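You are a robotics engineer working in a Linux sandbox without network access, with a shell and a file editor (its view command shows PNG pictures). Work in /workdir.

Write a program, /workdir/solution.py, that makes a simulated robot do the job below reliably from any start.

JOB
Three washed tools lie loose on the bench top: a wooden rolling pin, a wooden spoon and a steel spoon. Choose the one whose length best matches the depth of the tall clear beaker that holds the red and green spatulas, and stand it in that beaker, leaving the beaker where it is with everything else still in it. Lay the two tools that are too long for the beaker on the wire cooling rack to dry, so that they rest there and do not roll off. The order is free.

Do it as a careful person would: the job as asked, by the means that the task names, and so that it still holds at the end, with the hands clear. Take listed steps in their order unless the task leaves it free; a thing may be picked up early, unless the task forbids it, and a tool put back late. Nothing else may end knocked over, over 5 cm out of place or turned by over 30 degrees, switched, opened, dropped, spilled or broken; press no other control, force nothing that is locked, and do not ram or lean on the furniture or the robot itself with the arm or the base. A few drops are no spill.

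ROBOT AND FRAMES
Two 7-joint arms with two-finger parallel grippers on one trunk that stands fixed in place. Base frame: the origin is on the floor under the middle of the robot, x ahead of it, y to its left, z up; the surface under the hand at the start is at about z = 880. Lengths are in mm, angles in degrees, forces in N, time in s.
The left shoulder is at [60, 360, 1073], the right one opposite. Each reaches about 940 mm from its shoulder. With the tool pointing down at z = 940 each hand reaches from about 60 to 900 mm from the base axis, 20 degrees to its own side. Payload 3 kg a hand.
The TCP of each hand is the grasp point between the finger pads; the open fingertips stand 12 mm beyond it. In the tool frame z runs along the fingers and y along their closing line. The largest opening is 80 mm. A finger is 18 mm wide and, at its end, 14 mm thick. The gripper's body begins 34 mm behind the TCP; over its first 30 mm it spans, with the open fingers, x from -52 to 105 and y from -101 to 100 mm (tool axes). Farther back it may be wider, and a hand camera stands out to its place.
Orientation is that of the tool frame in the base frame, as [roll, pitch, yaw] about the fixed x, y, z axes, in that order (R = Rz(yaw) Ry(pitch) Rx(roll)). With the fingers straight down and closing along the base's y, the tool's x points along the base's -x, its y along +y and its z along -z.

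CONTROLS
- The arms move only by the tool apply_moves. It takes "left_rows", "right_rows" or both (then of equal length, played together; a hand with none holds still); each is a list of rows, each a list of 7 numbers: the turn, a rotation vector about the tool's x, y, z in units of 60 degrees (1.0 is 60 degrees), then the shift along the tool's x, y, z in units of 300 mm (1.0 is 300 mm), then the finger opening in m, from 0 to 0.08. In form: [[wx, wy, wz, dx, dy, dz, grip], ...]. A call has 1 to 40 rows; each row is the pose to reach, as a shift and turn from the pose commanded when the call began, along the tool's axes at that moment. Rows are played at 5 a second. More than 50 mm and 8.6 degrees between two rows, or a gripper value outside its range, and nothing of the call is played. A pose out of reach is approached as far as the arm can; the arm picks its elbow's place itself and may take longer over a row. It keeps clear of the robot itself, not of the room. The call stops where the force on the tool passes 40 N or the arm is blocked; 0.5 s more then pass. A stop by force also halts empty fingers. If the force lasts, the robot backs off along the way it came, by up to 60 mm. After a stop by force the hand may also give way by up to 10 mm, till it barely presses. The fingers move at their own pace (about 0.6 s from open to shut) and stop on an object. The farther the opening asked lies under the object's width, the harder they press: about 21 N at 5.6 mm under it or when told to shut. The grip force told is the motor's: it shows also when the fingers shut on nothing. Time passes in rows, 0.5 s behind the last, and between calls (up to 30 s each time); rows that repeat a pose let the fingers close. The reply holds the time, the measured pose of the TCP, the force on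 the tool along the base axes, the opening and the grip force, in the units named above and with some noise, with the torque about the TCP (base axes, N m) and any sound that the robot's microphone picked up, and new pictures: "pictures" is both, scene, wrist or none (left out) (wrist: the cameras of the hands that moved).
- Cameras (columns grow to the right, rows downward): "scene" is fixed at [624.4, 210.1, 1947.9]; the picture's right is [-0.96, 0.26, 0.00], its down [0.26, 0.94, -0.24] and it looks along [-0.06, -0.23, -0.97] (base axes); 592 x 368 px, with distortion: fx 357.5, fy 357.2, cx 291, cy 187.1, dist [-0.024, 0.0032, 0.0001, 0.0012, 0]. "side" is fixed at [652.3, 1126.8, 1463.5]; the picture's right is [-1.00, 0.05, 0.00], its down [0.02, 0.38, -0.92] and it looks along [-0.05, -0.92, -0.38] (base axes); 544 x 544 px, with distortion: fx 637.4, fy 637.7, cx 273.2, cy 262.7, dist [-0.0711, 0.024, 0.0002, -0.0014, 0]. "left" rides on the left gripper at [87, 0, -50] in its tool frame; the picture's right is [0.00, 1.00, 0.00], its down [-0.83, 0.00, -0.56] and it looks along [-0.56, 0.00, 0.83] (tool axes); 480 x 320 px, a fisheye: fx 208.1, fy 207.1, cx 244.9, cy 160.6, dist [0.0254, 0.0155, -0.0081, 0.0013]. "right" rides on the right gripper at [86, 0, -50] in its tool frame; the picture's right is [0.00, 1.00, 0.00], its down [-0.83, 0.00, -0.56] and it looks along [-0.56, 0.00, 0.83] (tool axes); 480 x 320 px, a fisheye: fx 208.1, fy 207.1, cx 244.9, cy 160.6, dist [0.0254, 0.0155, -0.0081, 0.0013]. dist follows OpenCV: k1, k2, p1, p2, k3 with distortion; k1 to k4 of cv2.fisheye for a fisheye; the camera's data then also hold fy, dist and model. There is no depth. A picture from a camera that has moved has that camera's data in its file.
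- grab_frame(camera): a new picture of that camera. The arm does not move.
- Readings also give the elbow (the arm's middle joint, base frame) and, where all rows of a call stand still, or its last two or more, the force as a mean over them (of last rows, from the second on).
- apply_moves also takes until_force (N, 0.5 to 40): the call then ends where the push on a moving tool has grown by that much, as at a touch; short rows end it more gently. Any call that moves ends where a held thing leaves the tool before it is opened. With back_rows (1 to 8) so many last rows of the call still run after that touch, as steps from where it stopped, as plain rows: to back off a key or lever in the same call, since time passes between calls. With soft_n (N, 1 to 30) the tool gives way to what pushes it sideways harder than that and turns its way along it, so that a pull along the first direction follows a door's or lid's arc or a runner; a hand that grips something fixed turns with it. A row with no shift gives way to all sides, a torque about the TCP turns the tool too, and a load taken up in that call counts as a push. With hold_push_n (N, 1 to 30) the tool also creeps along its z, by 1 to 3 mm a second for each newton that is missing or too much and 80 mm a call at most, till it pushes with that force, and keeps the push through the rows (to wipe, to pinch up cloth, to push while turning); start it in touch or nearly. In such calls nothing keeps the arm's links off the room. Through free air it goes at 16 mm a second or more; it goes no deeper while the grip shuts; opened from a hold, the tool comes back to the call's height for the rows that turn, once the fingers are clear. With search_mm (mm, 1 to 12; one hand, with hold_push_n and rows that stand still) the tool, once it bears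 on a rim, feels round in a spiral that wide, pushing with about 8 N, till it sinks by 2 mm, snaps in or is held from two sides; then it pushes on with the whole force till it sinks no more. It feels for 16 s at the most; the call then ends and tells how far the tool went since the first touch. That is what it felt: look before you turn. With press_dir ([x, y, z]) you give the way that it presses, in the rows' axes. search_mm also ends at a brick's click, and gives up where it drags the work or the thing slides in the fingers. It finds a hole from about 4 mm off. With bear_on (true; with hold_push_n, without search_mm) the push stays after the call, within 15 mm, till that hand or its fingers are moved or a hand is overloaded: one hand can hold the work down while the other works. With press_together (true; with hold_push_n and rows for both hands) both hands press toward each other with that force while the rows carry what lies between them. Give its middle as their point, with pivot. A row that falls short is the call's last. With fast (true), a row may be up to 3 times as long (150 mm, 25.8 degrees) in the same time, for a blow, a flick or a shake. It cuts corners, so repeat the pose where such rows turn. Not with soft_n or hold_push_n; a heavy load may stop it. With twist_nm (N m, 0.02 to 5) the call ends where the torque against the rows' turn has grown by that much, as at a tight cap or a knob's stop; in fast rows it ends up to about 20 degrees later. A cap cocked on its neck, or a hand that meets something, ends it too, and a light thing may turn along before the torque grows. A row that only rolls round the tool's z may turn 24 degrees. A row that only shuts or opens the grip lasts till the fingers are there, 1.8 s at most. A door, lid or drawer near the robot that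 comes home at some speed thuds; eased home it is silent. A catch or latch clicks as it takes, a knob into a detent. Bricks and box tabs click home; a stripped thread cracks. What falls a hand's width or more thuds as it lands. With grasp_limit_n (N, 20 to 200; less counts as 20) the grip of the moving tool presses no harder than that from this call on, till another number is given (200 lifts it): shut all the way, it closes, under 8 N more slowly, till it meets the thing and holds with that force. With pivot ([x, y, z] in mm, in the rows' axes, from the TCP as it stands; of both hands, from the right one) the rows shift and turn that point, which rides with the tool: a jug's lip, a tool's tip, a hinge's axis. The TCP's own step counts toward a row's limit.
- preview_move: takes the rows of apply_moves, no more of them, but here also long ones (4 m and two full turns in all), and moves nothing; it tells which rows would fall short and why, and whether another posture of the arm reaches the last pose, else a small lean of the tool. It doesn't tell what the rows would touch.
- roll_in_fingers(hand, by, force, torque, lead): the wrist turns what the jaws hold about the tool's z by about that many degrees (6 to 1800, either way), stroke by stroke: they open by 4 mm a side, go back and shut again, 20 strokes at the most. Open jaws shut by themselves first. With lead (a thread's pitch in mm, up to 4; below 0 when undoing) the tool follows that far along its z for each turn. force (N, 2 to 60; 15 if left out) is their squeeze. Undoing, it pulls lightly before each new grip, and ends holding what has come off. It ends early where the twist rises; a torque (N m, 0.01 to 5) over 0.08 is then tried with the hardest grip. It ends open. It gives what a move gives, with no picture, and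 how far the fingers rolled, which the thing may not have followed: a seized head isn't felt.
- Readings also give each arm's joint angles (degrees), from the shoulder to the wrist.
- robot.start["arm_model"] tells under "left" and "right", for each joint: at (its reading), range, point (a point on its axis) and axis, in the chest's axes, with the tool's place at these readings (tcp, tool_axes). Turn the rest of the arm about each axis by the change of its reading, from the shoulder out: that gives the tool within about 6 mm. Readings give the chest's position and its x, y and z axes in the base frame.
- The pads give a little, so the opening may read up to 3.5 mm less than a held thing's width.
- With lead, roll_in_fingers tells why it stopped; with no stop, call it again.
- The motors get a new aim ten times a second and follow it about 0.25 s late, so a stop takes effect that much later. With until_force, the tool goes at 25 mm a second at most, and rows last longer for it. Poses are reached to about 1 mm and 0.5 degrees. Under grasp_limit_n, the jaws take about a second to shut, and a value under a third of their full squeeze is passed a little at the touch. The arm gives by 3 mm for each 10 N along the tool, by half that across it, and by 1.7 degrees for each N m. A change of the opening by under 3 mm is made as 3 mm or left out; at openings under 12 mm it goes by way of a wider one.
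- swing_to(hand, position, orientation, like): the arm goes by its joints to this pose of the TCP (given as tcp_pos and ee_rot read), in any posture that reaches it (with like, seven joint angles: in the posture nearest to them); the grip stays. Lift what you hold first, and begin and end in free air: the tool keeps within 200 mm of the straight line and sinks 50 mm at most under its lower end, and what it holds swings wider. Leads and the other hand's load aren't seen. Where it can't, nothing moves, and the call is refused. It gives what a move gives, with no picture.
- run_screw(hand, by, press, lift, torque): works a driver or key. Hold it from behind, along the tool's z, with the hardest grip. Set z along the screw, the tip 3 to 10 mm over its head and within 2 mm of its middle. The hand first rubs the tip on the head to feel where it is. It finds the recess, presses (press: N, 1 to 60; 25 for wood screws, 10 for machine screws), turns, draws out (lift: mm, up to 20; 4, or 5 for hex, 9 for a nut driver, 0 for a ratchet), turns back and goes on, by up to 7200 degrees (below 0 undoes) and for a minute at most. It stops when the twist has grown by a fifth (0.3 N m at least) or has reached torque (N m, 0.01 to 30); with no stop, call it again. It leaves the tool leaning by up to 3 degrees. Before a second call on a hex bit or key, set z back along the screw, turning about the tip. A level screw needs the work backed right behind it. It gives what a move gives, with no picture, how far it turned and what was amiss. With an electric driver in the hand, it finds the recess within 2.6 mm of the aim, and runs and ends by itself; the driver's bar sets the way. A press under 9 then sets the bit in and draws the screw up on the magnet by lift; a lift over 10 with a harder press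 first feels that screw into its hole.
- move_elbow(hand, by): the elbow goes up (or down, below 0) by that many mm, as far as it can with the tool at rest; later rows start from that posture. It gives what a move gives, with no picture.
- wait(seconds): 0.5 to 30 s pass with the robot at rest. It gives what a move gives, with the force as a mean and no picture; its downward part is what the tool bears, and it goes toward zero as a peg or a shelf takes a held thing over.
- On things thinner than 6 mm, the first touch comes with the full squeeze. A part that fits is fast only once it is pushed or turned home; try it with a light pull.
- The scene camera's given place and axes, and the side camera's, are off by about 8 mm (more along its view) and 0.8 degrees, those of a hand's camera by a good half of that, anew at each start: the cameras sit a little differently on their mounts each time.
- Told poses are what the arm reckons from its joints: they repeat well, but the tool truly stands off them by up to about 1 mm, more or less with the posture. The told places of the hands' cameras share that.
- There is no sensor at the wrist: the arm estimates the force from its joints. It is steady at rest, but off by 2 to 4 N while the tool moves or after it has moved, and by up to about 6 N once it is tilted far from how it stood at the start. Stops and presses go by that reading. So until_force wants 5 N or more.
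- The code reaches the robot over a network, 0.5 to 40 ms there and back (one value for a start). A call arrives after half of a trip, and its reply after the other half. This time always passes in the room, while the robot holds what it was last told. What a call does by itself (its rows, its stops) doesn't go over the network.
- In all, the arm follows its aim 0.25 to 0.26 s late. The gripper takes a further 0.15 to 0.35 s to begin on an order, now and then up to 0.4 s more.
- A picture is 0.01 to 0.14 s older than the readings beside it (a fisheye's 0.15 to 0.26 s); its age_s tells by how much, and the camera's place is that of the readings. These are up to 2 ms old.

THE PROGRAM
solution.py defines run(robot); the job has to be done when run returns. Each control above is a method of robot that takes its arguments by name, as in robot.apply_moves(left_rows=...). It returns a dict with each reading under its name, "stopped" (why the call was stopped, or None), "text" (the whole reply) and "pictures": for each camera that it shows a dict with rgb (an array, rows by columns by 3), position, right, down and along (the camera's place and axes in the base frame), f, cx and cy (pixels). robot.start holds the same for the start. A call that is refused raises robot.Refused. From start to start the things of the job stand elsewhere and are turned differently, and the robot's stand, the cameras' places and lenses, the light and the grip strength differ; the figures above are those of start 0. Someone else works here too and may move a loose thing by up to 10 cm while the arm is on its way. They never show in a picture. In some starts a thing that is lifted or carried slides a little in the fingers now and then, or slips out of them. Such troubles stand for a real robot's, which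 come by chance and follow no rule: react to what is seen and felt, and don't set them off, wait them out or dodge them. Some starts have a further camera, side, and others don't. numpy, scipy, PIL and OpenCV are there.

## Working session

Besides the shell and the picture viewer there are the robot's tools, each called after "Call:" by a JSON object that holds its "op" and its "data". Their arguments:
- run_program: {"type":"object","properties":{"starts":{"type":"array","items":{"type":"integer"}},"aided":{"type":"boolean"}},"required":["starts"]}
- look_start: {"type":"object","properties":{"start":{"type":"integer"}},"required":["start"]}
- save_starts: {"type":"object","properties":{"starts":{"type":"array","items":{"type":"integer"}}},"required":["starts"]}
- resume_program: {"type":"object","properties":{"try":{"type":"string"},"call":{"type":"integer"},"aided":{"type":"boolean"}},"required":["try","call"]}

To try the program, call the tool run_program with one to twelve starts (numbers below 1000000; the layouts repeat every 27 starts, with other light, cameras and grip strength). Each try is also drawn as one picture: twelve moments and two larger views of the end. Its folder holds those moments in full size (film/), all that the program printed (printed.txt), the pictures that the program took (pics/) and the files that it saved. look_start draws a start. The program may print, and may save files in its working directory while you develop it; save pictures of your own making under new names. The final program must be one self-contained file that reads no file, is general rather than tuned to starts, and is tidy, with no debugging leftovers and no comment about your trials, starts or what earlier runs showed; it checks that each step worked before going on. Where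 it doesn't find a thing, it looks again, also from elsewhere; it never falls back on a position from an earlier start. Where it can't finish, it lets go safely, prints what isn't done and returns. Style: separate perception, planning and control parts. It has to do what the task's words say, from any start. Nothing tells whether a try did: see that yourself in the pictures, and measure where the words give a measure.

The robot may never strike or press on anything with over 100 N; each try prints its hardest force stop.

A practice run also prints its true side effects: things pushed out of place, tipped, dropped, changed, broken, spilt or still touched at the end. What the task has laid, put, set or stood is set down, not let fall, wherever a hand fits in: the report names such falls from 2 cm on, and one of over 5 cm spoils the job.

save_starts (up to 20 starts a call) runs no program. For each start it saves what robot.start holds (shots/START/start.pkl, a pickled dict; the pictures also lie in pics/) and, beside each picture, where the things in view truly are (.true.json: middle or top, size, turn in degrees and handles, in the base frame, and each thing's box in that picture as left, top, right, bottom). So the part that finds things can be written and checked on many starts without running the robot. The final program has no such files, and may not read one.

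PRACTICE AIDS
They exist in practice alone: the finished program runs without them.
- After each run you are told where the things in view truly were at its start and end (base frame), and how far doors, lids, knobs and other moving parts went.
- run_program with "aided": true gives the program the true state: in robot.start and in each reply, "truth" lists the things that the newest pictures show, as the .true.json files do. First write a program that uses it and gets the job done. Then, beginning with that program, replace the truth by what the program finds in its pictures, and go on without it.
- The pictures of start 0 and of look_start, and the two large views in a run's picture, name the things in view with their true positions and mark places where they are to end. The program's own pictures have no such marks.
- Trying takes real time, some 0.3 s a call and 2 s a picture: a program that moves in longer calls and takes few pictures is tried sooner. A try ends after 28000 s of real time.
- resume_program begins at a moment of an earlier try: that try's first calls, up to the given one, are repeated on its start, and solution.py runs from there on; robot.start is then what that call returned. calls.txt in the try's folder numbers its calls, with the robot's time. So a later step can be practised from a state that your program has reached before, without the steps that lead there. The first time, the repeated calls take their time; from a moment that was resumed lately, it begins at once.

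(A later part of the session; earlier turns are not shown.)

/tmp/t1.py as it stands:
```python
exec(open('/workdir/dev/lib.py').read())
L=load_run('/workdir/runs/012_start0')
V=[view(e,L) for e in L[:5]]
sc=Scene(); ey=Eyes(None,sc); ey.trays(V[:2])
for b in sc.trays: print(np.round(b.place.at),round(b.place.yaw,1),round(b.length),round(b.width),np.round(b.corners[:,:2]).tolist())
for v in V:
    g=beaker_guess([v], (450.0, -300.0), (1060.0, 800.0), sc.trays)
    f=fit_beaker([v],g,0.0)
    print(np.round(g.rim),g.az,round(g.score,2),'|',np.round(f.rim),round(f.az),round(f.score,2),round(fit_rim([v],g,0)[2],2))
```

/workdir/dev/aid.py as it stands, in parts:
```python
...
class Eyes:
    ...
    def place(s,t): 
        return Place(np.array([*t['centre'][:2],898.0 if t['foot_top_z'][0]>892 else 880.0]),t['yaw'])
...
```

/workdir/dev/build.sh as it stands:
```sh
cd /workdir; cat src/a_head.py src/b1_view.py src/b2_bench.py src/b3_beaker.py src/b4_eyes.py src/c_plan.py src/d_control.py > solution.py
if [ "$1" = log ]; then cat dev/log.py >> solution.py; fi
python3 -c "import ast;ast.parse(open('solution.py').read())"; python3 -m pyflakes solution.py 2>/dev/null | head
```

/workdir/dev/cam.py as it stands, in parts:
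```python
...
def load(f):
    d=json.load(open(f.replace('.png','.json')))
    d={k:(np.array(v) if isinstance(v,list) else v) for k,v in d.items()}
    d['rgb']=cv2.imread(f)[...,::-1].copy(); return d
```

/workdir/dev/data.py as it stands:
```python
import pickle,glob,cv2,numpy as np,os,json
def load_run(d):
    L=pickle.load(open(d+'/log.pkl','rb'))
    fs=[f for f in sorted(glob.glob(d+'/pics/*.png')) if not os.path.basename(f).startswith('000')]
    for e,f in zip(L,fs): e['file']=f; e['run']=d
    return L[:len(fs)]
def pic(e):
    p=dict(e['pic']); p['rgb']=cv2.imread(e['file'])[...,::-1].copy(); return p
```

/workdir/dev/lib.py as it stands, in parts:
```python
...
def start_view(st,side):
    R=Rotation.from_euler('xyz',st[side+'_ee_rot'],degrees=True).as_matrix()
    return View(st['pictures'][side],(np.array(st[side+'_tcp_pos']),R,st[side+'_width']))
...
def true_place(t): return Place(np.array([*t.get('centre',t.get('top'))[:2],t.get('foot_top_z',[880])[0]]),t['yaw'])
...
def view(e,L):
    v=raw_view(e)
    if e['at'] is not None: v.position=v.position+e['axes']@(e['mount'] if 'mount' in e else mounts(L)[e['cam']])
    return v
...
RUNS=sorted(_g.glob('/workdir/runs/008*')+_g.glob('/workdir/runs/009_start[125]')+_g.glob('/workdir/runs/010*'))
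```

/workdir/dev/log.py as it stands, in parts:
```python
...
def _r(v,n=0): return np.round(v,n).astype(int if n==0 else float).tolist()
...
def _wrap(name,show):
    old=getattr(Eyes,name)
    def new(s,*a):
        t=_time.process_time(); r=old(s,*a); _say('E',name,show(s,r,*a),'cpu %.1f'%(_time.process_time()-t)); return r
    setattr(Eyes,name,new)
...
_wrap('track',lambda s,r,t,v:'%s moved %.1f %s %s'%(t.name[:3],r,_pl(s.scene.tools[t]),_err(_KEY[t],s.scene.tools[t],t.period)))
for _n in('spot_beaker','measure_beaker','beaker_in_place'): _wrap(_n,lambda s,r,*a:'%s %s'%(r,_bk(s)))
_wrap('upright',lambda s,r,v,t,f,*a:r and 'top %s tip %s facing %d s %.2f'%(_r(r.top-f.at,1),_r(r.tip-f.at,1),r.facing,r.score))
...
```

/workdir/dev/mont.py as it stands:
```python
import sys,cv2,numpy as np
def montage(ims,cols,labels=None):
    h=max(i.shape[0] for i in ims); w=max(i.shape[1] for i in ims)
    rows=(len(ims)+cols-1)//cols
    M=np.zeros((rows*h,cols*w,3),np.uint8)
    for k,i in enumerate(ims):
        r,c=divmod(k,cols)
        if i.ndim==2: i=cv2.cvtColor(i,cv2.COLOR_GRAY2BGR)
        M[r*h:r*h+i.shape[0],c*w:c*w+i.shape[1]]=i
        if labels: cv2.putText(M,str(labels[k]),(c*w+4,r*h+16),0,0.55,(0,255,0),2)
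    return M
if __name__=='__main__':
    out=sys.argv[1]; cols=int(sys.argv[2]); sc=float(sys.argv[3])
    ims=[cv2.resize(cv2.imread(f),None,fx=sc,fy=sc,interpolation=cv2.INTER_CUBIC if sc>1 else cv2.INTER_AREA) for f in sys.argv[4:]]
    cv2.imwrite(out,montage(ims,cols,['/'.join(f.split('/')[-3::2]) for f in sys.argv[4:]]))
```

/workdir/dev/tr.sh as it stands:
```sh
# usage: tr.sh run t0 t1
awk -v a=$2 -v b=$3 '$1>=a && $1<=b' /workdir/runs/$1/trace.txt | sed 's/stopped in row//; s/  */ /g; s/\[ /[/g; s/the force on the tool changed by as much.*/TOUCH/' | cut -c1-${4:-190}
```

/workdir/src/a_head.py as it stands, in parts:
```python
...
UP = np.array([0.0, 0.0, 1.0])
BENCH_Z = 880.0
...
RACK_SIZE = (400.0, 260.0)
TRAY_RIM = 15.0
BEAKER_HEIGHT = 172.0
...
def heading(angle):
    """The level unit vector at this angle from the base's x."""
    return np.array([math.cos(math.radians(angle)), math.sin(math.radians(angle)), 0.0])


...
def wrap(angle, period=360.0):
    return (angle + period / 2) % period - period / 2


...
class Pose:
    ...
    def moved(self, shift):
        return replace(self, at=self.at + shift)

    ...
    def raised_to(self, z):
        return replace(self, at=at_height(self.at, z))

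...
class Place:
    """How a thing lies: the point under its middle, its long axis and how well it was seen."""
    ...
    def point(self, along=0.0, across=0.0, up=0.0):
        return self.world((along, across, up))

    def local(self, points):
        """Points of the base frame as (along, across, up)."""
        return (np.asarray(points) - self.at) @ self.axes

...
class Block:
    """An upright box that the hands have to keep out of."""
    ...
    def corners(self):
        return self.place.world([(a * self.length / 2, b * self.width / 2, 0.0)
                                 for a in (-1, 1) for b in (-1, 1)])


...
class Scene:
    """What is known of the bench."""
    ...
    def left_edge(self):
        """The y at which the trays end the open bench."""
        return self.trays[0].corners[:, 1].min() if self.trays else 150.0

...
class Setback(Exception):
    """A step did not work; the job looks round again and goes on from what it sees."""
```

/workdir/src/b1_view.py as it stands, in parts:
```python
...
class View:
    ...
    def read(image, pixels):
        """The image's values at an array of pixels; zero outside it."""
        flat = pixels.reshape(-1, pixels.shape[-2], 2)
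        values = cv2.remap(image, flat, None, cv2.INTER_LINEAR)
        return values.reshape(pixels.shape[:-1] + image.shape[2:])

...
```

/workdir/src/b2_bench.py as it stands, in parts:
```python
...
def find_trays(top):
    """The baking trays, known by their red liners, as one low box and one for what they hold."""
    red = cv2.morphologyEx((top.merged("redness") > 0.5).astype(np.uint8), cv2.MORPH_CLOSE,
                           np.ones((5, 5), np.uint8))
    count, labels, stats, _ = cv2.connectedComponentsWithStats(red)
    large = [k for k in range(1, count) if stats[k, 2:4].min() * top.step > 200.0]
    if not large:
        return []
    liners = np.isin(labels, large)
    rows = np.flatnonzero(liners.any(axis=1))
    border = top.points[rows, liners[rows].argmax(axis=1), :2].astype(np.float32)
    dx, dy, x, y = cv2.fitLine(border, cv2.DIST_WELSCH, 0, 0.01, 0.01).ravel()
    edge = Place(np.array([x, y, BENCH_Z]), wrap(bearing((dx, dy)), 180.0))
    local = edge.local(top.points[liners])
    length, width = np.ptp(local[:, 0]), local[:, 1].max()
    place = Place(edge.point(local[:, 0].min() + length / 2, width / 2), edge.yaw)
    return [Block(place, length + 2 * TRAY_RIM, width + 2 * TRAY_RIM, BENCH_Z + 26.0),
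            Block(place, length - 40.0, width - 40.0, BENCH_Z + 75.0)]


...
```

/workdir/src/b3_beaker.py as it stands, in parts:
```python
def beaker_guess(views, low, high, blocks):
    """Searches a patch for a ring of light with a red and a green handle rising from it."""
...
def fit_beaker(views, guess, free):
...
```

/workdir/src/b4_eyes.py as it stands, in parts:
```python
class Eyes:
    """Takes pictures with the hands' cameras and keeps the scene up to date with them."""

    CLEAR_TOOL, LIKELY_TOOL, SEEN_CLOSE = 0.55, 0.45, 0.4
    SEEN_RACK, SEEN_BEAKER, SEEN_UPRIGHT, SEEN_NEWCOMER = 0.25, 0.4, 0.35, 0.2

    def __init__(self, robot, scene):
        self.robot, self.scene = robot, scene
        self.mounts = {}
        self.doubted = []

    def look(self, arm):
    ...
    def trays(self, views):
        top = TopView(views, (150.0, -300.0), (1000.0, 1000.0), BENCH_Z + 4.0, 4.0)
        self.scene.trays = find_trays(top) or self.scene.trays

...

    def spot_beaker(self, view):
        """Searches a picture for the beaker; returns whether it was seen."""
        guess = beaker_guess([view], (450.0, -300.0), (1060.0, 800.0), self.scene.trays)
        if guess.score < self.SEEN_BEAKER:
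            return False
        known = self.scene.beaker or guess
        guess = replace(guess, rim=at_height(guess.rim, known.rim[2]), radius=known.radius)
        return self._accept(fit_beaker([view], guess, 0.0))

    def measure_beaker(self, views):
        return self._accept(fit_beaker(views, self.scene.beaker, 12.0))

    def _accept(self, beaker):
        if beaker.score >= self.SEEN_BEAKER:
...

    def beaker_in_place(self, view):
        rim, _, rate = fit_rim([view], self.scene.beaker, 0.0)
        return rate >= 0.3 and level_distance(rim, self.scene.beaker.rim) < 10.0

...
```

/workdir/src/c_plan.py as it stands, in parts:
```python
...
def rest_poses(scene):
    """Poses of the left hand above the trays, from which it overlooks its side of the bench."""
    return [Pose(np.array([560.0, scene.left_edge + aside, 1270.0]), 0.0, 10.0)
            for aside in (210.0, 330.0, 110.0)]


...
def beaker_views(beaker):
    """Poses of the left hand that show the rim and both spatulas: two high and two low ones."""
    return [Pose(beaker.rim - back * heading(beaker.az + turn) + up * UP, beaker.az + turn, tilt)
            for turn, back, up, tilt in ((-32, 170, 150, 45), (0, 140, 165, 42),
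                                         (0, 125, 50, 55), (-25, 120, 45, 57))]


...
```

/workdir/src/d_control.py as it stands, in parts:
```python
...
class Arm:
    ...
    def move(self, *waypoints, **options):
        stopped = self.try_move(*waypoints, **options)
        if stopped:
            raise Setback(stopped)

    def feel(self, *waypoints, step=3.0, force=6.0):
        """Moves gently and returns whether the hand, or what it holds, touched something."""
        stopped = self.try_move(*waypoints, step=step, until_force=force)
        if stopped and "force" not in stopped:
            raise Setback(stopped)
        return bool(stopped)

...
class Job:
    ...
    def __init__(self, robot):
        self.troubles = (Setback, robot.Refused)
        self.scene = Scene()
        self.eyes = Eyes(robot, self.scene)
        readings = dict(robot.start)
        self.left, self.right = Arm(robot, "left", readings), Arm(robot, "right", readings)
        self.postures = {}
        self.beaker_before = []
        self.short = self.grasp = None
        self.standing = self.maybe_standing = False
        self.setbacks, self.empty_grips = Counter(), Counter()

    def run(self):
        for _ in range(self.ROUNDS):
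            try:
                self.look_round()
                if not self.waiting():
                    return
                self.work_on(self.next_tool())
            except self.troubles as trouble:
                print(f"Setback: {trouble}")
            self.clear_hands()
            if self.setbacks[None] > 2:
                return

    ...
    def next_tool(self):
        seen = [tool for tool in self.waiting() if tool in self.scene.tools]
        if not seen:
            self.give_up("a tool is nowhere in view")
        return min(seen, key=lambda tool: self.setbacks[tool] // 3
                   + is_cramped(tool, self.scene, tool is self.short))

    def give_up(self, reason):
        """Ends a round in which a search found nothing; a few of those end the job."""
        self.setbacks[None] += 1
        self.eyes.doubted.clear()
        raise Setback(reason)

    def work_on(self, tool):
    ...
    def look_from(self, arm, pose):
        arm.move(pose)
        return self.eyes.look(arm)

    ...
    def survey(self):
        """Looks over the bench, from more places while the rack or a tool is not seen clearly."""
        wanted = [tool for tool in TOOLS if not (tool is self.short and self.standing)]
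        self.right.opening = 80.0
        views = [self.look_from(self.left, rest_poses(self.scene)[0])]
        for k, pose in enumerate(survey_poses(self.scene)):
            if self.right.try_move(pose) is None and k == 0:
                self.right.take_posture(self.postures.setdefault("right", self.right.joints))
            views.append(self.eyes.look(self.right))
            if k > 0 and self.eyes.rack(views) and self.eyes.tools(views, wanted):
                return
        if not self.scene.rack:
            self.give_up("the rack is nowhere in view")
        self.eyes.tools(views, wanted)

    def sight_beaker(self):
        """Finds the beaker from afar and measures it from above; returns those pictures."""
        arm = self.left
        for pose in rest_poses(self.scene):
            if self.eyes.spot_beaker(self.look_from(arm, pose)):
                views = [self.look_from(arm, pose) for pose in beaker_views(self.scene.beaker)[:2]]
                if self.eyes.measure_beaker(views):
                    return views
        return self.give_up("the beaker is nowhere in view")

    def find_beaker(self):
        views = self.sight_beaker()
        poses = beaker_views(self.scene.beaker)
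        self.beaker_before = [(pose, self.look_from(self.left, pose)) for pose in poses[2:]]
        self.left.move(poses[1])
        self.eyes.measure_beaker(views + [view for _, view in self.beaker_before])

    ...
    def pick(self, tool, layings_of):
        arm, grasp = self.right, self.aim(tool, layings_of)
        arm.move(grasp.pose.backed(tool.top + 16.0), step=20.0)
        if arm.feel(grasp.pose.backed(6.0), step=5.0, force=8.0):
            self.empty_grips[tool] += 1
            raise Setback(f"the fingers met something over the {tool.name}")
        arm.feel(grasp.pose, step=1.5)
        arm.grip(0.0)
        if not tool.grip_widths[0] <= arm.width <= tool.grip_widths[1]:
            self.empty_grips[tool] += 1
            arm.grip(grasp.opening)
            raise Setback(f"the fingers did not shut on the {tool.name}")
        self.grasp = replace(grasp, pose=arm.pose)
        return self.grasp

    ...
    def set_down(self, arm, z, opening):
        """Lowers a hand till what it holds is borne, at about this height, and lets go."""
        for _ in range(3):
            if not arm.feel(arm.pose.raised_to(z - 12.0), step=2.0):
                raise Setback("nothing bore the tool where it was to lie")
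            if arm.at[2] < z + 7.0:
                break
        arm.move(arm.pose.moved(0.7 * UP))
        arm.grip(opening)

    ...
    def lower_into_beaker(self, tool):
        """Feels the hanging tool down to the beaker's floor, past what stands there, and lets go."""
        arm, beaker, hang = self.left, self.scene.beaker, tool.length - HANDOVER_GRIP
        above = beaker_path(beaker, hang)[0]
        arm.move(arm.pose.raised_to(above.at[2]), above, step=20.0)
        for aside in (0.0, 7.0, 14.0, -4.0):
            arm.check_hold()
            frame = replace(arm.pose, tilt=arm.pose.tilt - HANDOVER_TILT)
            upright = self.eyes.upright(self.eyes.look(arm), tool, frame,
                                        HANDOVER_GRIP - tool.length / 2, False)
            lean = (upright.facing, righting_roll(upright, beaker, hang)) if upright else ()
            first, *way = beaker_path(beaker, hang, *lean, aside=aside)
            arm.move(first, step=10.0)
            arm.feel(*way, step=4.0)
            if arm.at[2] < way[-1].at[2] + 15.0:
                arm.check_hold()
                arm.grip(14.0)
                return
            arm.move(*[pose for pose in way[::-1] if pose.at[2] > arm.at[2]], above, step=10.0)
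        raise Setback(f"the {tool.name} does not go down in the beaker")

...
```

View /tmp/m.png

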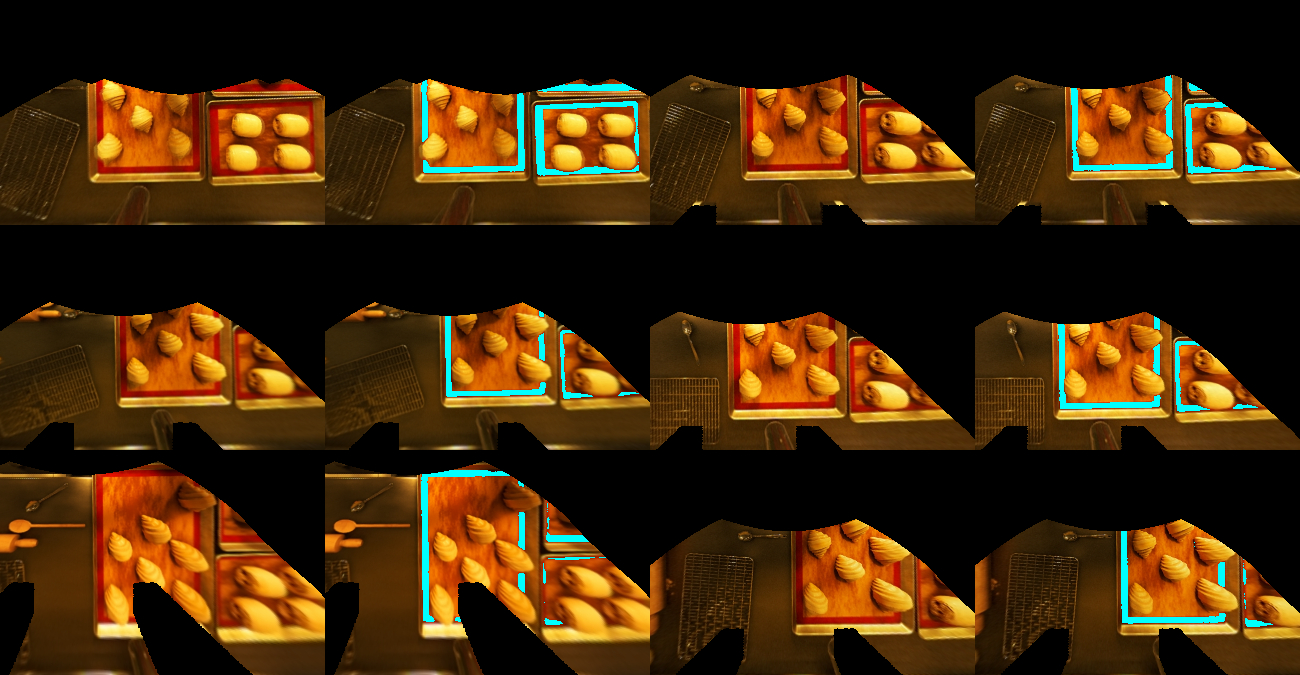

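```bash
cd /workdir && python3 - <<'EOF'
p='src/b2_bench.py'; s=open(p).read()
a=s.index("    liners = np.isin(labels, large)"); b=s.index("    return [Block(place, length + 2 * TRAY_RIM")
s=s[:a]+'''    liners = top.points[np.isin(labels, large)]

    def border(yaw):
        across = liners @ heading(yaw + 90)
        return (across < np.percentile(across, 0.2) + 12.0).sum()

    frame = Place(BENCH_Z * UP, max(np.arange(-12.0, 12.1, 0.5), key=border))
    low, high = np.percentile(frame.local(liners), (0.2, 99.9), axis=0)[:, :2]
    low[0] = min(low[0], top.low[0])
    place, (length, width) = Place(frame.point(*(low + high) / 2), frame.yaw), high - low
'''+s[b:]
s=s.replace('''    """The baking trays, known by their red liners, as one low box and one for what they hold."""''','''    """The baking trays, known by their red liners, as one low box and one for what they hold.

    The boxes lie along the nearest liner's right border and run on to the patch's near side.
    """''')
open(p,'w').write(s)
p='src/a_head.py'; s=open(p).read()
s=s.replace("return self.trays[0].corners[:, 1].min() if self.trays else 150.0","return self.trays[0].corners[::2, 1].mean() if self.trays else 150.0")
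open(p,'w').write(s)
EOF
cat > /tmp/t2.py <<'EOF'
exec(open('/workdir/dev/lib.py').read())
import json
def chk(name,V,t):
    sc=Scene(); Eyes(None,sc).trays(V)
    if not sc.trays: print(name,'none'); return
    b=sc.trays[0]; tp=true_place(t)
    c=tp.local(b.corners)
    print(name,'yaw err %.1f'%wrap(b.place.yaw-t['yaw'],180),'edge err',np.round(c[::2,1]+225.5),'far',np.round(c[2,0]-327),'left_edge',round(sc.left_edge))
L=load_run('/workdir/runs/012_start0')
chk('012',[view(e,L) for e in L[:2]],L[0]['T']['large baking tray'])
for r in RUNS:
    L=load_run(r); e=[e for e in L if e['cam']=='left'][0]
    chk(r[-10:],[view(e,L)],e['T']['large baking tray'])
EOF
python3 /tmp/t2.py; python3 /tmp/t1.py
```

```text
012 yaw err 7.5 edge err [-74.  30.] far 107.0 left_edge 42
008_start0 yaw err 0.0 edge err [5. 5.] far 5.0 left_edge 68
009_start1 yaw err 8.5 edge err [-83.  35.] far 118.0 left_edge -9
009_start2 yaw err -0.5 edge err [9. 3.] far 0.0 left_edge 120
009_start5 yaw err -0.5 edge err [7. 0.] far 3.0 left_edge 66
010_start1 yaw err 7.0 edge err [-68.  27.] far 100.0 left_edge -6
10_start14 yaw err -0.5 edge err [12.  6.] far 0.0 left_edge 72
10_start19 yaw err -0.5 edge err [10.  4.] far 9.0 left_edge 171
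010_start2 yaw err 0.5 edge err [1. 7.] far 10.0 left_edge 117
10_start20 yaw err -0.5 edge err [7. 1.] far 8.0 left_edge 267
10_start26 yaw err -0.5 edge err [10.  4.] far 1.0 left_edge 71
010_start3 yaw err -0.5 edge err [7. 1.] far -3.0 left_edge 168
010_start9 yaw err -0.5 edge err [13.  6.] far -6.0 left_edge 22
[464. 493. 880.] 8.5 793 912 [[139.0, -17.0], [4.0, 885.0], [923.0, 101.0], [788.0, 1002.0]]
[464. 493. 880.] 8.5 723 842 [[168.0, 23.0], [44.0, 856.0], [883.0, 130.0], [759.0, 963.0]]
[ 945.  243. 1052.] 22.5 0.44 | [ 949.  246. 1052.] 23 0.52 0.52
[1047.  612. 1052.] 75.0 0.24 | [1046.  612. 1052.] 77 0.0 0.35
[ 933.  255. 1052.] -7.5 0.4 | [ 924.  256. 1052.] 21 0.4 0.4
[ 930.  342. 1052.] 15.0 0.33 | [ 944.  345. 1052.] 20 0.37 0.37
[ 933.  255. 1052.] 15.0 0.35 | [ 944.  255. 1052.] 27 0.41 0.41
```

```bash
cd /workdir && python3 - <<'EOF'
p='src/b2_bench.py'; s=open(p).read()
s=s.replace('''    liners = top.points[np.isin(labels, large)]
''','''    sure, liners = top.points[np.isin(labels, large)], top.points[red > 0]
    liners = liners[(liners[:, 0] <= sure[:, 0].max()) & (liners[:, 1] > sure[:, 1].min() - 40.0)]
''')
open(p,'w').write(s)
EOF
cat >> /tmp/t2.py <<'EOF'
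for s in range(27):
    st=pickle.load(open(f'/workdir/shots/{s}/start.pkl','rb'))
    T={t['name']:t for f in _g.glob(f'/workdir/shots/{s}/pics/*.true.json') for t in (lambda j: j if isinstance(j,list) else j.get('things',j.get('truth')))(json.load(open(f)))}
    chk('s%d'%s,[start_view(st,'left')],T['large baking tray'])
EOF
python3 /tmp/t2.py | awk '{printf "%s | ", $0; if (NR%2==0) print ""}'; python3 /tmp/t1.py
```

```text
012 yaw err 0.0 edge err [6. 6.] far 6.0 left_edge 70 | 008_start0 yaw err 0.0 edge err [5. 5.] far 5.0 left_edge 69 | 
009_start1 yaw err -0.5 edge err [13.  7.] far 1.0 left_edge 23 | 009_start2 yaw err 0.0 edge err [5. 5.] far 5.0 left_edge 118 | 
009_start5 yaw err -0.5 edge err [7. 0.] far 3.0 left_edge 66 | 010_start1 yaw err -0.5 edge err [12.  6.] far 1.0 left_edge 23 | 
10_start14 yaw err 0.5 edge err [3. 9.] far 9.0 left_edge 69 | 10_start19 yaw err -0.5 edge err [10.  4.] far 9.0 left_edge 171 | 
010_start2 yaw err 0.5 edge err [1. 7.] far 10.0 left_edge 117 | 10_start20 yaw err -0.5 edge err [7. 1.] far 8.0 left_edge 267 | 
10_start26 yaw err -0.5 edge err [10.  4.] far 1.0 left_edge 71 | 010_start3 yaw err -0.5 edge err [7. 1.] far -3.0 left_edge 168 | 
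010_start9 yaw err -0.5 edge err [10.  3.] far -6.0 left_edge 19 | s0 yaw err 0.0 edge err [5. 5.] far -2.0 left_edge 69 | 
s1 yaw err -0.5 edge err [ 5. -1.] far -5.0 left_edge 15 | s2 yaw err 0.0 edge err [4. 4.] far -11.0 left_edge 117 | 
s3 yaw err -0.5 edge err [ 3. -2.] far -15.0 left_edge 164 | s4 yaw err -0.5 edge err [10.  4.] far -6.0 left_edge 170 | 
s5 none | s6 yaw err -0.5 edge err [ 2. -4.] far -9.0 left_edge 62 | 
s7 yaw err -1.5 edge err [10. -7.] far -8.0 left_edge 65 | [470. 517. 880.] 1.0 689 894 [[134.0, 64.0], [118.0, 958.0], [823.0, 76.0], [807.0, 970.0]]
[470. 517. 880.] 1.0 619 824 [[168.0, 99.0], [154.0, 923.0], [787.0, 110.0], [773.0, 934.0]]
[ 888.  252. 1052.] 37.5 0.79 | [ 889.  253. 1052.] 29 0.73 0.73
[1047.  612. 1052.] 75.0 0.24 | [1046.  612. 1052.] 77 0.0 0.35
[ 888.  252. 1052.] 37.5 0.7 | [ 888.  253. 1052.] 32 0.62 0.62
[ 849.  351. 1052.] 15.0 0.54 | [ 845.  352. 1052.] -15 0.43 0.43
[ 888.  252. 1052.] 22.5 0.62 | [ 888.  253. 1052.] 14 0.64 0.64Traceback (most recent call last):
  File "/tmp/t2.py", line 17, in <module>
    chk('s%d'%s,[start_view(st,'left')],T['large baking tray'])
                                        ~^^^^^^^^^^^^^^^^^^^^^
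KeyError: 'large baking tray'
```

```bash
cd /workdir && python3 - <<'EOF'
p='src/a_head.py'; s=open(p).read()
s=s.replace("TRAY_RIM = 15.0","TRAY_RIM = 20.0")
open(p,'w').write(s)
p='src/b4_eyes.py'; s=open(p).read()
a=s.index("    def spot_beaker"); b=s.index("    def beaker_in_place")
s=s[:a]+'''    def spot_beaker(self, view):
        """The thing in a picture that looks most like the beaker."""
        guess = beaker_guess([view], (450.0, -300.0), (1060.0, 800.0), self.scene.trays)
        return fit_beaker([view], guess, 0.0)

    def measure_beaker(self, views, guess):
        """Measures the beaker in close pictures; returns whether it was seen."""
        beaker = fit_beaker(views, guess, 12.0)
        if beaker.score >= self.SEEN_BEAKER:
            self.scene.beaker = beaker
        return beaker.score >= self.SEEN_BEAKER

'''+s[b:]
s=s.replace("CLEAR_TOOL, LIKELY_TOOL, SEEN_CLOSE = 0.55, 0.45, 0.4","CLEAR_TOOL, LIKELY_TOOL, SEEN_CLOSE, CLEAR_BEAKER = 0.55, 0.45, 0.4, 0.55")
open(p,'w').write(s)
p='src/d_control.py'; s=open(p).read()
a=s.index("        arm = self.left\n        for pose in rest_poses"); b=s.index("    def find_beaker")
s=s[:a]+'''        guesses = []
        for pose in rest_poses(self.scene):
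            guesses.append(self.eyes.spot_beaker(self.look_from(self.left, pose)))
            if guesses[-1].score >= self.eyes.CLEAR_BEAKER:
                break
        for guess in sorted(guesses, key=lambda guess: -guess.score):
            views = [self.look_from(self.left, pose) for pose in beaker_views(guess)[:2]]
            if self.eyes.measure_beaker(views, guess):
                return views
        raise self.unseen("the beaker")

'''+s[b:]
s=s.replace("self.eyes.measure_beaker(views + [view for _, view in self.beaker_before])","self.eyes.measure_beaker(views + [view for _, view in self.beaker_before], self.scene.beaker)")
s=s.replace('''    def give_up(self, reason):
        """Ends a round in which a search found nothing; a few of those end the job."""
        self.setbacks[None] += 1
        self.eyes.doubted.clear()
        raise Setback(reason)
''','''    def unseen(self, thing):
        """The setback of a search that found nothing; a few of those end the job."""
        self.vain_searches += 1
        self.eyes.doubted.clear()
        return Setback(f"{thing} is nowhere in view")
''')
s=s.replace('self.give_up("a tool is nowhere in view")','raise self.unseen("a tool")').replace('self.give_up("the rack is nowhere in view")','raise self.unseen("the rack")')
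s=s.replace("if self.setbacks[None] > 2:","if self.vain_searches > 2:")
s=s.replace("        self.setbacks, self.empty_grips = Counter(), Counter()","        self.attempts, self.empty_grips = Counter(), Counter()\n        self.vain_searches = 0").replace("self.setbacks[tool]","self.attempts[tool]")
open(p,'w').write(s)
p='dev/log.py'; s=open(p).read()
s=s.replace("for _n in('spot_beaker','measure_beaker'","_wrap('spot_beaker',lambda s,r,*a:'%s az %.0f s %.2f'%(_r(r.rim),r.az,r.score))\nfor _n in('measure_beaker'")
open(p,'w').write(s)
EOF
sh dev/build.sh log
```

```text
(no output)
```

Call:
{"op": "run_program", "data": {"starts": [0], "aided": true}}

```text
start 0: the program ran to its end; ended at 193 s after 147 calls; force stops 0; side effects: none; picture: runs/013_start0/film.png
truly, at the start (base frame, mm): spoon middle [450.0, -45.0, 889.0], turned -90.0 degrees; beaker top [890.0, 253.0, 884.0], turned -90.0 degrees; rolling pin middle [492.0, -436.0, 908.0], turned -9.0 degrees; rack top [739.0, -159.0, 898.0], turned -20.0 degrees; wooden spoon middle [343.0, -118.0, 888.0], turned -98.0 degrees; raw croissant middle [686.0, 148.0, 908.0]; raw croissant middle [573.0, 271.0, 908.0]; raw croissant middle [476.0, 164.0, 907.0]; large baking tray middle [486.0, 289.0, 893.0], turned 1.0 degrees; stiff baking liner middle [486.0, 289.0, 882.0], turned 1.0 degrees; spatula middle [866.0, 285.0, 1008.0], turned -60.0 degrees; raw croissant middle [410.0, 295.0, 909.0]; raw croissant middle [664.0, 414.0, 911.0]; spatula middle [911.0, 220.0, 1008.0], turned 122.0 degrees; raw croissant middle [503.0, 410.0, 907.0]; tool beaker middle [890.0, 253.0, 966.0], turned -90.0 degrees
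truly, at the end (base frame, mm): spoon middle [868.0, 233.0, 977.0], turned 37.0 degrees; beaker top [890.0, 253.0, 884.0], turned -90.0 degrees; rolling pin middle [739.0, -148.0, 926.0], turned -21.0 degrees; rack top [739.0, -159.0, 898.0], turned -20.0 degrees; wooden spoon middle [702.0, -242.0, 906.0], turned 160.0 degrees; cooling rack middle [739.0, -159.0, 889.0], turned -20.0 degrees; raw croissant middle [573.0, 271.0, 908.0]; raw croissant middle [476.0, 164.0, 907.0]; raw croissant middle [503.0, 410.0, 907.0]; large baking tray middle [486.0, 289.0, 893.0], turned 1.0 degrees; raw croissant middle [410.0, 295.0, 909.0]; stiff baking liner middle [486.0, 289.0, 882.0], turned 1.0 degrees; raw croissant middle [664.0, 414.0, 911.0]; raw croissant middle [686.0, 148.0, 908.0]; spatula middle [866.0, 285.0, 1008.0], turned -60.0 degrees
truly, parts that move: oven temperature dial turns from 0 (shut) to 260 (open) degrees: 0 at the start, 0 to 0 on the way, 0 at the end
time 193.3
```

```bash
cd /workdir && grep -v ' L ' runs/013_start0/trace.txt | sed 's/, /,/g; s/ q \[[^]]*\]//; s/stopped in row//; s/the force on the tool changed by as much.*/TOUCH/' | cut -c1-230
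```

```text
2.0 M look_round l [560,360,1270] 0 10 0 e [0,1,0] F [1,-2,-1] w 80.0 
3.6 M look_round l [560,480,1270] 0 10 0 e [0,-1,0] F [1,-1,0] w 80.0 
3.6 E trays edge 67 cpu 0.0
5.6 M sight_beaker l [560,277,1270] 0 10 0 e [0,0,0] F [0,1,-1] w 80.0 
5.6 E spot_beaker [888,253,1052] az 34 s 0.61 cpu 0.2
7.5 M sight_beaker l [718,246,1202] 2 45 0 e [1,0,0] F [3,-2,-2] w 80.0 
9.3 M sight_beaker l [772,174,1217] 34 42 0 e [0,-1,0] F [1,-2,-2] w 80.0 
9.3 E measure_beaker True [892.0,253.0,1051.9] r 54.6 az 37.7 s 0.64 err [2.0,0.0] cpu 0.1
10.7 M find_beaker l [793,177,1102] 38 55 0 e [0,0,0] F [2,-2,-2] w 80.0 
12.3 M find_beaker l [775,227,1097] 13 57 0 e [0,1,0] F [1,-4,0] w 80.0 
13.8 M find_beaker l [781,167,1217] 38 42 0 e [0,0,0] F [0,-4,-4] w 80.0 
13.8 E measure_beaker True [890.4,252.6,1053.1] r 54.2 az 33.0 s 0.59 err [0.4,-0.4] cpu 0.1
16.1 M survey l [560,277,1270] 0 10 0 e [0,-1,0] F [0,-1,0] w 80.0 
17.4 M survey r [430,-223,1260] 0 -16 0 e [0,0,0] F [0,-2,1] w 80.0 
20.0 M survey r [700,-223,1230] 0 -4 0 e [0,-2,-2] F [1,-3,1] w 80.0 
20.0 E rack True [732,-160,880] yaw 159 p 0 s 0.39 err [-6.0,-2.8,-0.6] cpu 2.4
20.0 E tools True rol [488,-436,880] yaw 171 p 0 s 0.81 err [-4.2,-1.1,-0.4] | woo [338,-118,880] yaw 262 p 0 s 0.83 err [0.7,-5.2,0.3] | ste [448,-51,880] yaw 271 p 0 s 0.55 err [5.7,-2.0,0.9] cpu 6.2
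32.1 M inspect r [448,-56,1014] 91 -12 0 e [1,1,0] F [2,-1,0] w 34.1 
32.1 E track ste moved 2.8 [450,-50,880] yaw 270 p 0 s 0.66 err [4.6,-0.4,-0.1] cpu 0.1
33.8 M aim r [450,-55,936] 90 0 0 e [1,0,0] F [0,-1,0] w 34.1 
33.8 E track ste moved 1.1 [449,-48,880] yaw 270 p 0 s 0.64 err [3.2,-0.7,-0.4] cpu 0.1
34.8 M pick r [449,-54,928] 90 0 0 e [0,0,1] F [0,-1,2] w 34.1 
36.8 M pick r [449,-54,900] 90 0 0 e [0,0,0] F [1,-1,0] w 34.1 
38.3 M pick r [449,-54,894] 90 0 0 e [0,0,-1] F [0,-1,2] w 34.1 
40.0 G r 0.0 w 6.1
41.9 M hand_over r [449,-54,970] 90 0 0 e [0,0,0] F [1,0,-1] w 6.1 
46.0 M hand_over r [580,-83,1095] 90 90 0 e [1,0,0] F [0,-1,0] w 6.1 
48.8 M hand_over l [478,-74,1286] 0 52 0 e [-1,0,0] F [3,-3,-1] w 43.9 
50.1 M hand_over l [537,-74,1210] 0 52 0 e [0,0,0] F [1,-2,-3] w 43.9 
50.1 E upright top [0.0,12.5,102.4] tip [0.0,-1.3,-86.6] facing -1 s 0.56 cpu 0.1
52.1 M hand_over l [580,-70,1179] 0 52 0 e [0,1,0] F [3,-2,-2] w 43.9 
53.9 G l 0.0 w 3.0
55.6 G r 30.0 w 29.6
57.1 M hand_over r [580,-123,1095] 90 90 0 e [0,0,0] F [0,-1,2] w 29.6 
58.4 M hand_over r [580,-193,1155] 90 90 0 e [0,0,0] F [0,0,0] w 29.6 
60.7 M stand_in_beaker l [773,176,1218] 33 42 0 e [0,0,0] F [1,-3,-3] w 2.7 
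60.7 E beaker_in_place True [890.4,252.6,1053.1] r 54.2 az 33.0 s 0.59 err [0.4,-0.4] cpu 0.0
62.9 M lower_into_beaker l [859,220,1251] 33 63 0 e [0,0,0] F [0,-5,-2] w 2.7 
62.9 E upright top [-2.5,-2.8,18.7] tip [31.7,10.7,-166.9] facing -1 s 0.93 cpu 0.1
63.9 M lower_into_beaker l [859,220,1251] 33 63 -2 e [0,0,1] F [-1,-4,-2] w 2.7 
75.7 M lower_into_beaker l [873,237,1057] 33 57 -2 e [0,1,0] F [0,-4,-2] w 2.7 
77.4 G l 14.0 w 13.7
79.5 M withdraw_left l [830,210,1100] 33 57 -2 e [0,0,-1] F [1,-4,-1] w 13.7 
82.6 M withdraw_left l [560,277,1270] 0 10 0 e [-1,1,-1] F [0,-2,-2] w 80.0 
86.9 M withdraw_right r [450,-313,1220] 0 -10 0 e [0,0,0] F [1,-2,0] w 29.6 
89.2 M look_into_beaker l [773,176,1218] 33 42 0 e [1,0,-1] F [1,-2,-2] w 80.0 
90.5 M look_into_beaker l [793,177,1102] 38 55 0 e [0,0,0] F [2,-3,-2] w 80.0 
90.5 E newcomer True 0.64 cpu 0.1
91.9 M look_into_beaker l [773,176,1218] 33 42 0 e [0,0,1] F [2,-1,-2] w 80.0 
94.0 M survey l [560,277,1270] 0 10 0 e [0,-2,0] F [1,-1,-1] w 80.0 
95.4 M survey r [430,-223,1260] 0 -16 0 e [0,1,0] F [0,-2,0] w 79.7 
99.9 M survey r [700,-223,1230] 0 -4 0 e [0,0,-1] F [1,0,1] w 79.7 
99.9 E rack True [732,-158,880] yaw 160 p 0 s 0.45 err [-6.9,-1.9,-0.5] cpu 0.2
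99.9 E tools True rol [488,-436,880] yaw 171 p 0 s 0.81 err [-3.9,-0.7,-0.4] | woo [340,-117,880] yaw 263 p 0 s 0.81 err [-1.0,-3.4,0.7] cpu 3.3
106.3 M inspect r [449,-430,1056] -9 -12 0 e [0,0,-1] F [1,-1,1] w 79.7 
106.3 E track rol moved 0.9 [488,-435,880] yaw 171 p 0 s 0.82 err [-4.4,-0.0,-0.2] cpu 0.2
108.2 M aim r [438,-427,986] -9 -6 0 e [1,1,0] F [-1,0,1] w 79.7 
108.2 E track rol moved 1.0 [489,-435,880] yaw 171 p 0 s 0.58 err [-2.6,0.3,-0.2] cpu 1.4
110.9 M pick r [489,-435,978] -9 0 0 e [1,0,0] F [1,-1,1] w 79.7 
114.2 M pick r [489,-435,912] -9 0 0 e [0,0,0] F [1,-2,1] w 79.7 
115.7 M pick r [489,-435,906] -9 0 0 e [0,0,0] F [1,-1,0] w 79.7 
117.4 G r 0.0 w 55.2
118.8 M carry r [489,-435,912] -9 0 0 e [0,0,-2] F [1,-2,-4] w 55.2 
121.5 M carry r [530,-333,912] -9 0 0 e [0,1,1] F [2,0,-5] w 55.2 
122.4 M carry r [530,-333,921] -9 0 0 e [0,-1,0] F [0,-1,-5] w 55.2 
123.8 M carry r [530,-333,921] -20 0 0 e [0,1,0] F [1,-1,-5] w 55.2 
125.5 M carry r [573,-294,921] -20 0 0 e [0,0,0] F [0,0,-6] w 55.2 
126.6 M carry r [573,-294,938] -20 0 0 e [0,0,0] F [1,-1,-4] w 55.2 
131.1 M carry r [736,-147,938] -20 0 0 e [0,0,0] F [2,-2,-6] w 55.1 
131.1 E rack_moved False [732,-158,880] yaw 160 p 0 s 0.45 cpu 0.1
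132.7 M set_down r [736,-147,912] -20 0 0 e [0,0,25] F [1,-2,-4] w 55.1  4 (right hand): TOUCH
133.8 M set_down r [736,-147,912] -20 0 0 e [0,0,25] F [1,-2,-2] w 55.1  3 (right hand): TOUCH
135.1 M set_down r [736,-147,912] -20 0 0 e [0,0,25] F [2,-2,-2] w 55.1  4 (right hand): TOUCH
136.0 M set_down r [736,-147,938] -20 0 0 e [0,0,0] F [1,-2,-3] w 55.1 
137.7 G r 68.0 w 68.1
139.8 M withdraw_right r [736,-147,1008] -20 0 0 e [0,0,0] F [0,-1,1] w 68.1 
141.0 M withdraw_right r [736,-147,1080] -20 0 0 e [-1,0,1] F [1,0,1] w 68.1 
143.6 M withdraw_right r [450,-313,1220] 0 -10 0 e [1,-2,-1] F [0,-1,-1] w 68.1 
144.5 M survey l [560,277,1270] 0 10 0 e [0,0,0] F [2,-1,-3] w 80.0 
145.9 M survey r [430,-223,1260] 0 -16 0 e [0,0,0] F [1,-2,0] w 80.0 
148.2 M survey r [700,-223,1230] 0 -4 0 e [0,0,-1] F [-1,-2,2] w 80.0 
148.2 E rack True [732,-159,880] yaw 160 p 0 s 0.38 err [-6.5,-1.9,-0.4] cpu 0.2
148.2 E tools True rol [735,-148,898] yaw 159 p 0 s 0.79 err [-3.4,-1.8,0.4] | woo [338,-118,880] yaw 262 p 0 s 0.82 err [1.0,-4.6,0.5] cpu 3.3
155.6 M inspect r [338,-133,1048] 82 -12 0 e [0,-1,0] F [1,-1,0] w 40.0 
155.6 E track woo moved 3.6 [341,-120,880] yaw 262 p 0 s 0.85 err [2.2,-1.3,0.1] cpu 0.2
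158.0 M aim r [346,-136,938] 82 0 8 e [1,0,0] F [0,0,1] w 40.0 
158.0 E track woo moved 1.5 [342,-118,880] yaw 263 p 0 s 0.85 err [0.2,-1.1,0.6] cpu 0.2
159.2 M pick r [346,-134,930] 83 0 8 e [-1,0,0] F [0,-2,0] w 40.0 
161.1 M pick r [342,-133,904] 83 0 8 e [0,1,0] F [0,-1,2] w 40.0 
162.6 M pick r [342,-133,898] 83 0 8 e [1,-1,0] F [1,-2,2] w 40.0 
164.3 G r 0.0 w 10.4
165.7 M carry r [342,-133,903] 83 0 8 e [-1,0,0] F [0,0,-1] w 10.4 
169.0 M carry r [440,-333,903] 83 0 8 e [1,0,1] F [1,0,0] w 10.1 
170.1 M carry r [440,-333,930] 83 0 8 e [0,0,0] F [0,0,0] w 10.1 
175.7 M carry r [686,-239,930] -20 0 14 e [1,0,1] F [1,-1,1] w 10.0 
175.7 E rack_moved False [732,-159,880] yaw 160 p 0 s 0.38 cpu 1.5
179.7 M set_down r [686,-239,904] -20 0 14 e [0,-1,13] F [0,0,1] w 10.0  9 (right hand): TOUCH
180.6 M set_down r [686,-240,918] -20 0 14 e [0,0,0] F [1,-1,1] w 10.0 
182.1 G r 25.0 w 25.0
184.2 M withdraw_right r [680,-256,986] -20 0 14 e [0,1,0] F [1,-1,0] w 25.0 
185.6 M withdraw_right r [680,-256,1080] -20 0 14 e [-1,0,0] F [1,-1,2] w 25.0 
187.7 M withdraw_right r [450,-313,1220] 0 -10 0 e [0,0,0] F [1,-1,1] w 25.0 
188.6 M survey l [560,277,1270] 0 10 0 e [0,0,0] F [2,0,-1] w 80.0 
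189.9 M survey r [430,-223,1260] 0 -16 0 e [0,1,0] F [0,-1,1] w 80.0 
193.3 M survey r [700,-223,1230] 0 -4 0 e [0,0,0] F [0,-1,-1] w 80.0 
193.3 E rack True [733,-158,880] yaw 160 p 0 s 0.38 err [-6.3,-1.6,-0.3] cpu 0.3
193.3 E tools True rol [735,-148,898] yaw 159 p 0 s 0.79 err [-3.6,-1.0,0.5] | woo [699,-243,898] yaw 160 p 0 s 0.88 err [3.0,1.8,-0.1] cpu 3.9
```

View /workdir/runs/013_start0/film.png

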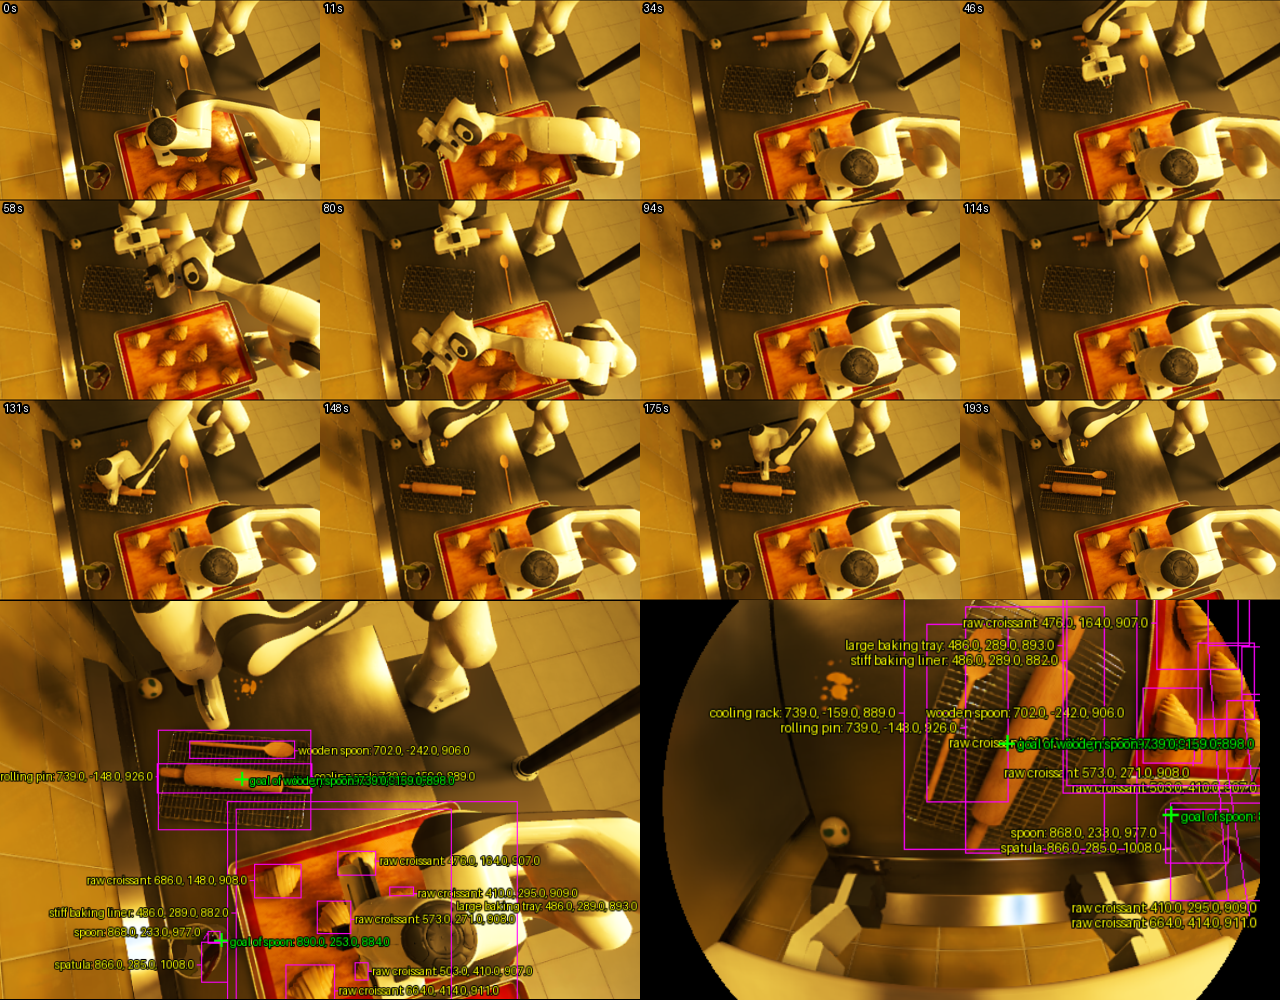

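```bash
cd /workdir && python3 - <<'EOF'
p='src/d_control.py'; s=open(p).read()
a=s.index("        for _ in range(3):\n            if not arm.feel(arm.pose.raised_to(z - 12.0)"); b=s.index("        arm.move(arm.pose.moved(0.7 * UP))")
s=s[:a]+'''        if not (arm.feel(arm.pose.raised_to(z + 5.0), force=14.0)
                or arm.feel(arm.pose.raised_to(z - 14.0), step=2.0)):
            raise Setback("nothing bore the tool where it was to lie")
'''+s[b:]
s=s.replace("def feel(self, *waypoints, step=3.0, force=6.0):","def feel(self, *waypoints, step=3.0, force=7.0):")
s=s.replace('''        """Moves gently and returns whether the hand, or what it holds, touched something."""''','''        """Moves gently and returns whether the hand, or what it holds, touched something.

        The force reading jumps when the arm reverses, so a light touch needs a run-up the same way.
        """''')
s=s.replace("step=5.0, force=8.0)","step=5.0, force=10.0)")
s=s.replace("            arm.move(first, step=10.0)\n","            arm.move(first, first.moved(-12.0 * UP), step=6.0)\n")
open(p,'w').write(s)
EOF
sh dev/build.sh log
cat > dev/rep.py <<'EOF'
import sys,glob,pickle,re,numpy as np
for d in sorted(glob.glob('/workdir/runs/%s_*'%sys.argv[1]),key=lambda d:int(d.split('start')[1])):
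    T=open(d+'/trace.txt').read().splitlines(); out=[]
    for l in T:
        w=l.split()
        if w[1]=='M' and w[2]=='set_down' and 'asked' in l:
            e=re.search(r' e \[.*?(-?\d+)\]',l).group(1); out.append('dn%s'%e)
        if w[1]=='M' and w[2] in('lower_into_beaker','pick') and 'asked' in l: out.append(w[2][:3]+re.search(r' e \[.*?(-?\d+)\]',l).group(1))
        if w[1]=='E' and w[2]=='newcomer': out.append('new'+w[4])
        if w[1]=='E' and w[2]=='upright': out.append('up'+(w[-3] if w[3]!='None' else 'None'))
        if w[1]=='E' and w[2]=='spot_beaker': out.append('spot'+w[-3])
        if w[1]=='E' and w[2]=='measure_beaker': out.append('bk'+l.split(' az ')[-1].split(' cpu')[0].replace(' s ','/').replace(' err ','').replace(' ',''))
        if w[1]=='E' and w[2]=='tools' and w[3]=='False': out.append('T?')
        if w[1]=='E' and w[2]=='rack' and w[3]=='False': out.append('R?')
        if w[1]=='E' and w[2]=='rack_moved' and w[3]=='True': out.append('RACKMOVED')
        if w[1]=='E' and w[2]=='track' and float(w[5])>=5: out.append('%s~%s'%(w[3],w[5]))
        if w[1]=='G' and w[3]=='0.0': out.append('G%s%s'%(w[2],w[5]))
    print(d.split('start')[1],' '.join(out),'X%d'%sum(l.split()[1]=='X' for l in T))
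EOF
cat > dev/tr.sh <<'EOF'
# usage: tr.sh run t0 t1 [width]
awk -v a=$2 -v b=$3 '$1>=a && $1<=b' /workdir/runs/$1/trace.txt | sed 's/, /,/g; s/stopped in row//; s/the force on the tool changed by as much.*/TOUCH/; s/ cpu.*//' | { if [ -z "$Q" ]; then sed 's/ q \[[^]]*\]//'; else cat; fi; } | cut -c1-${4:-200}
EOF
```

```text
(no output)
```

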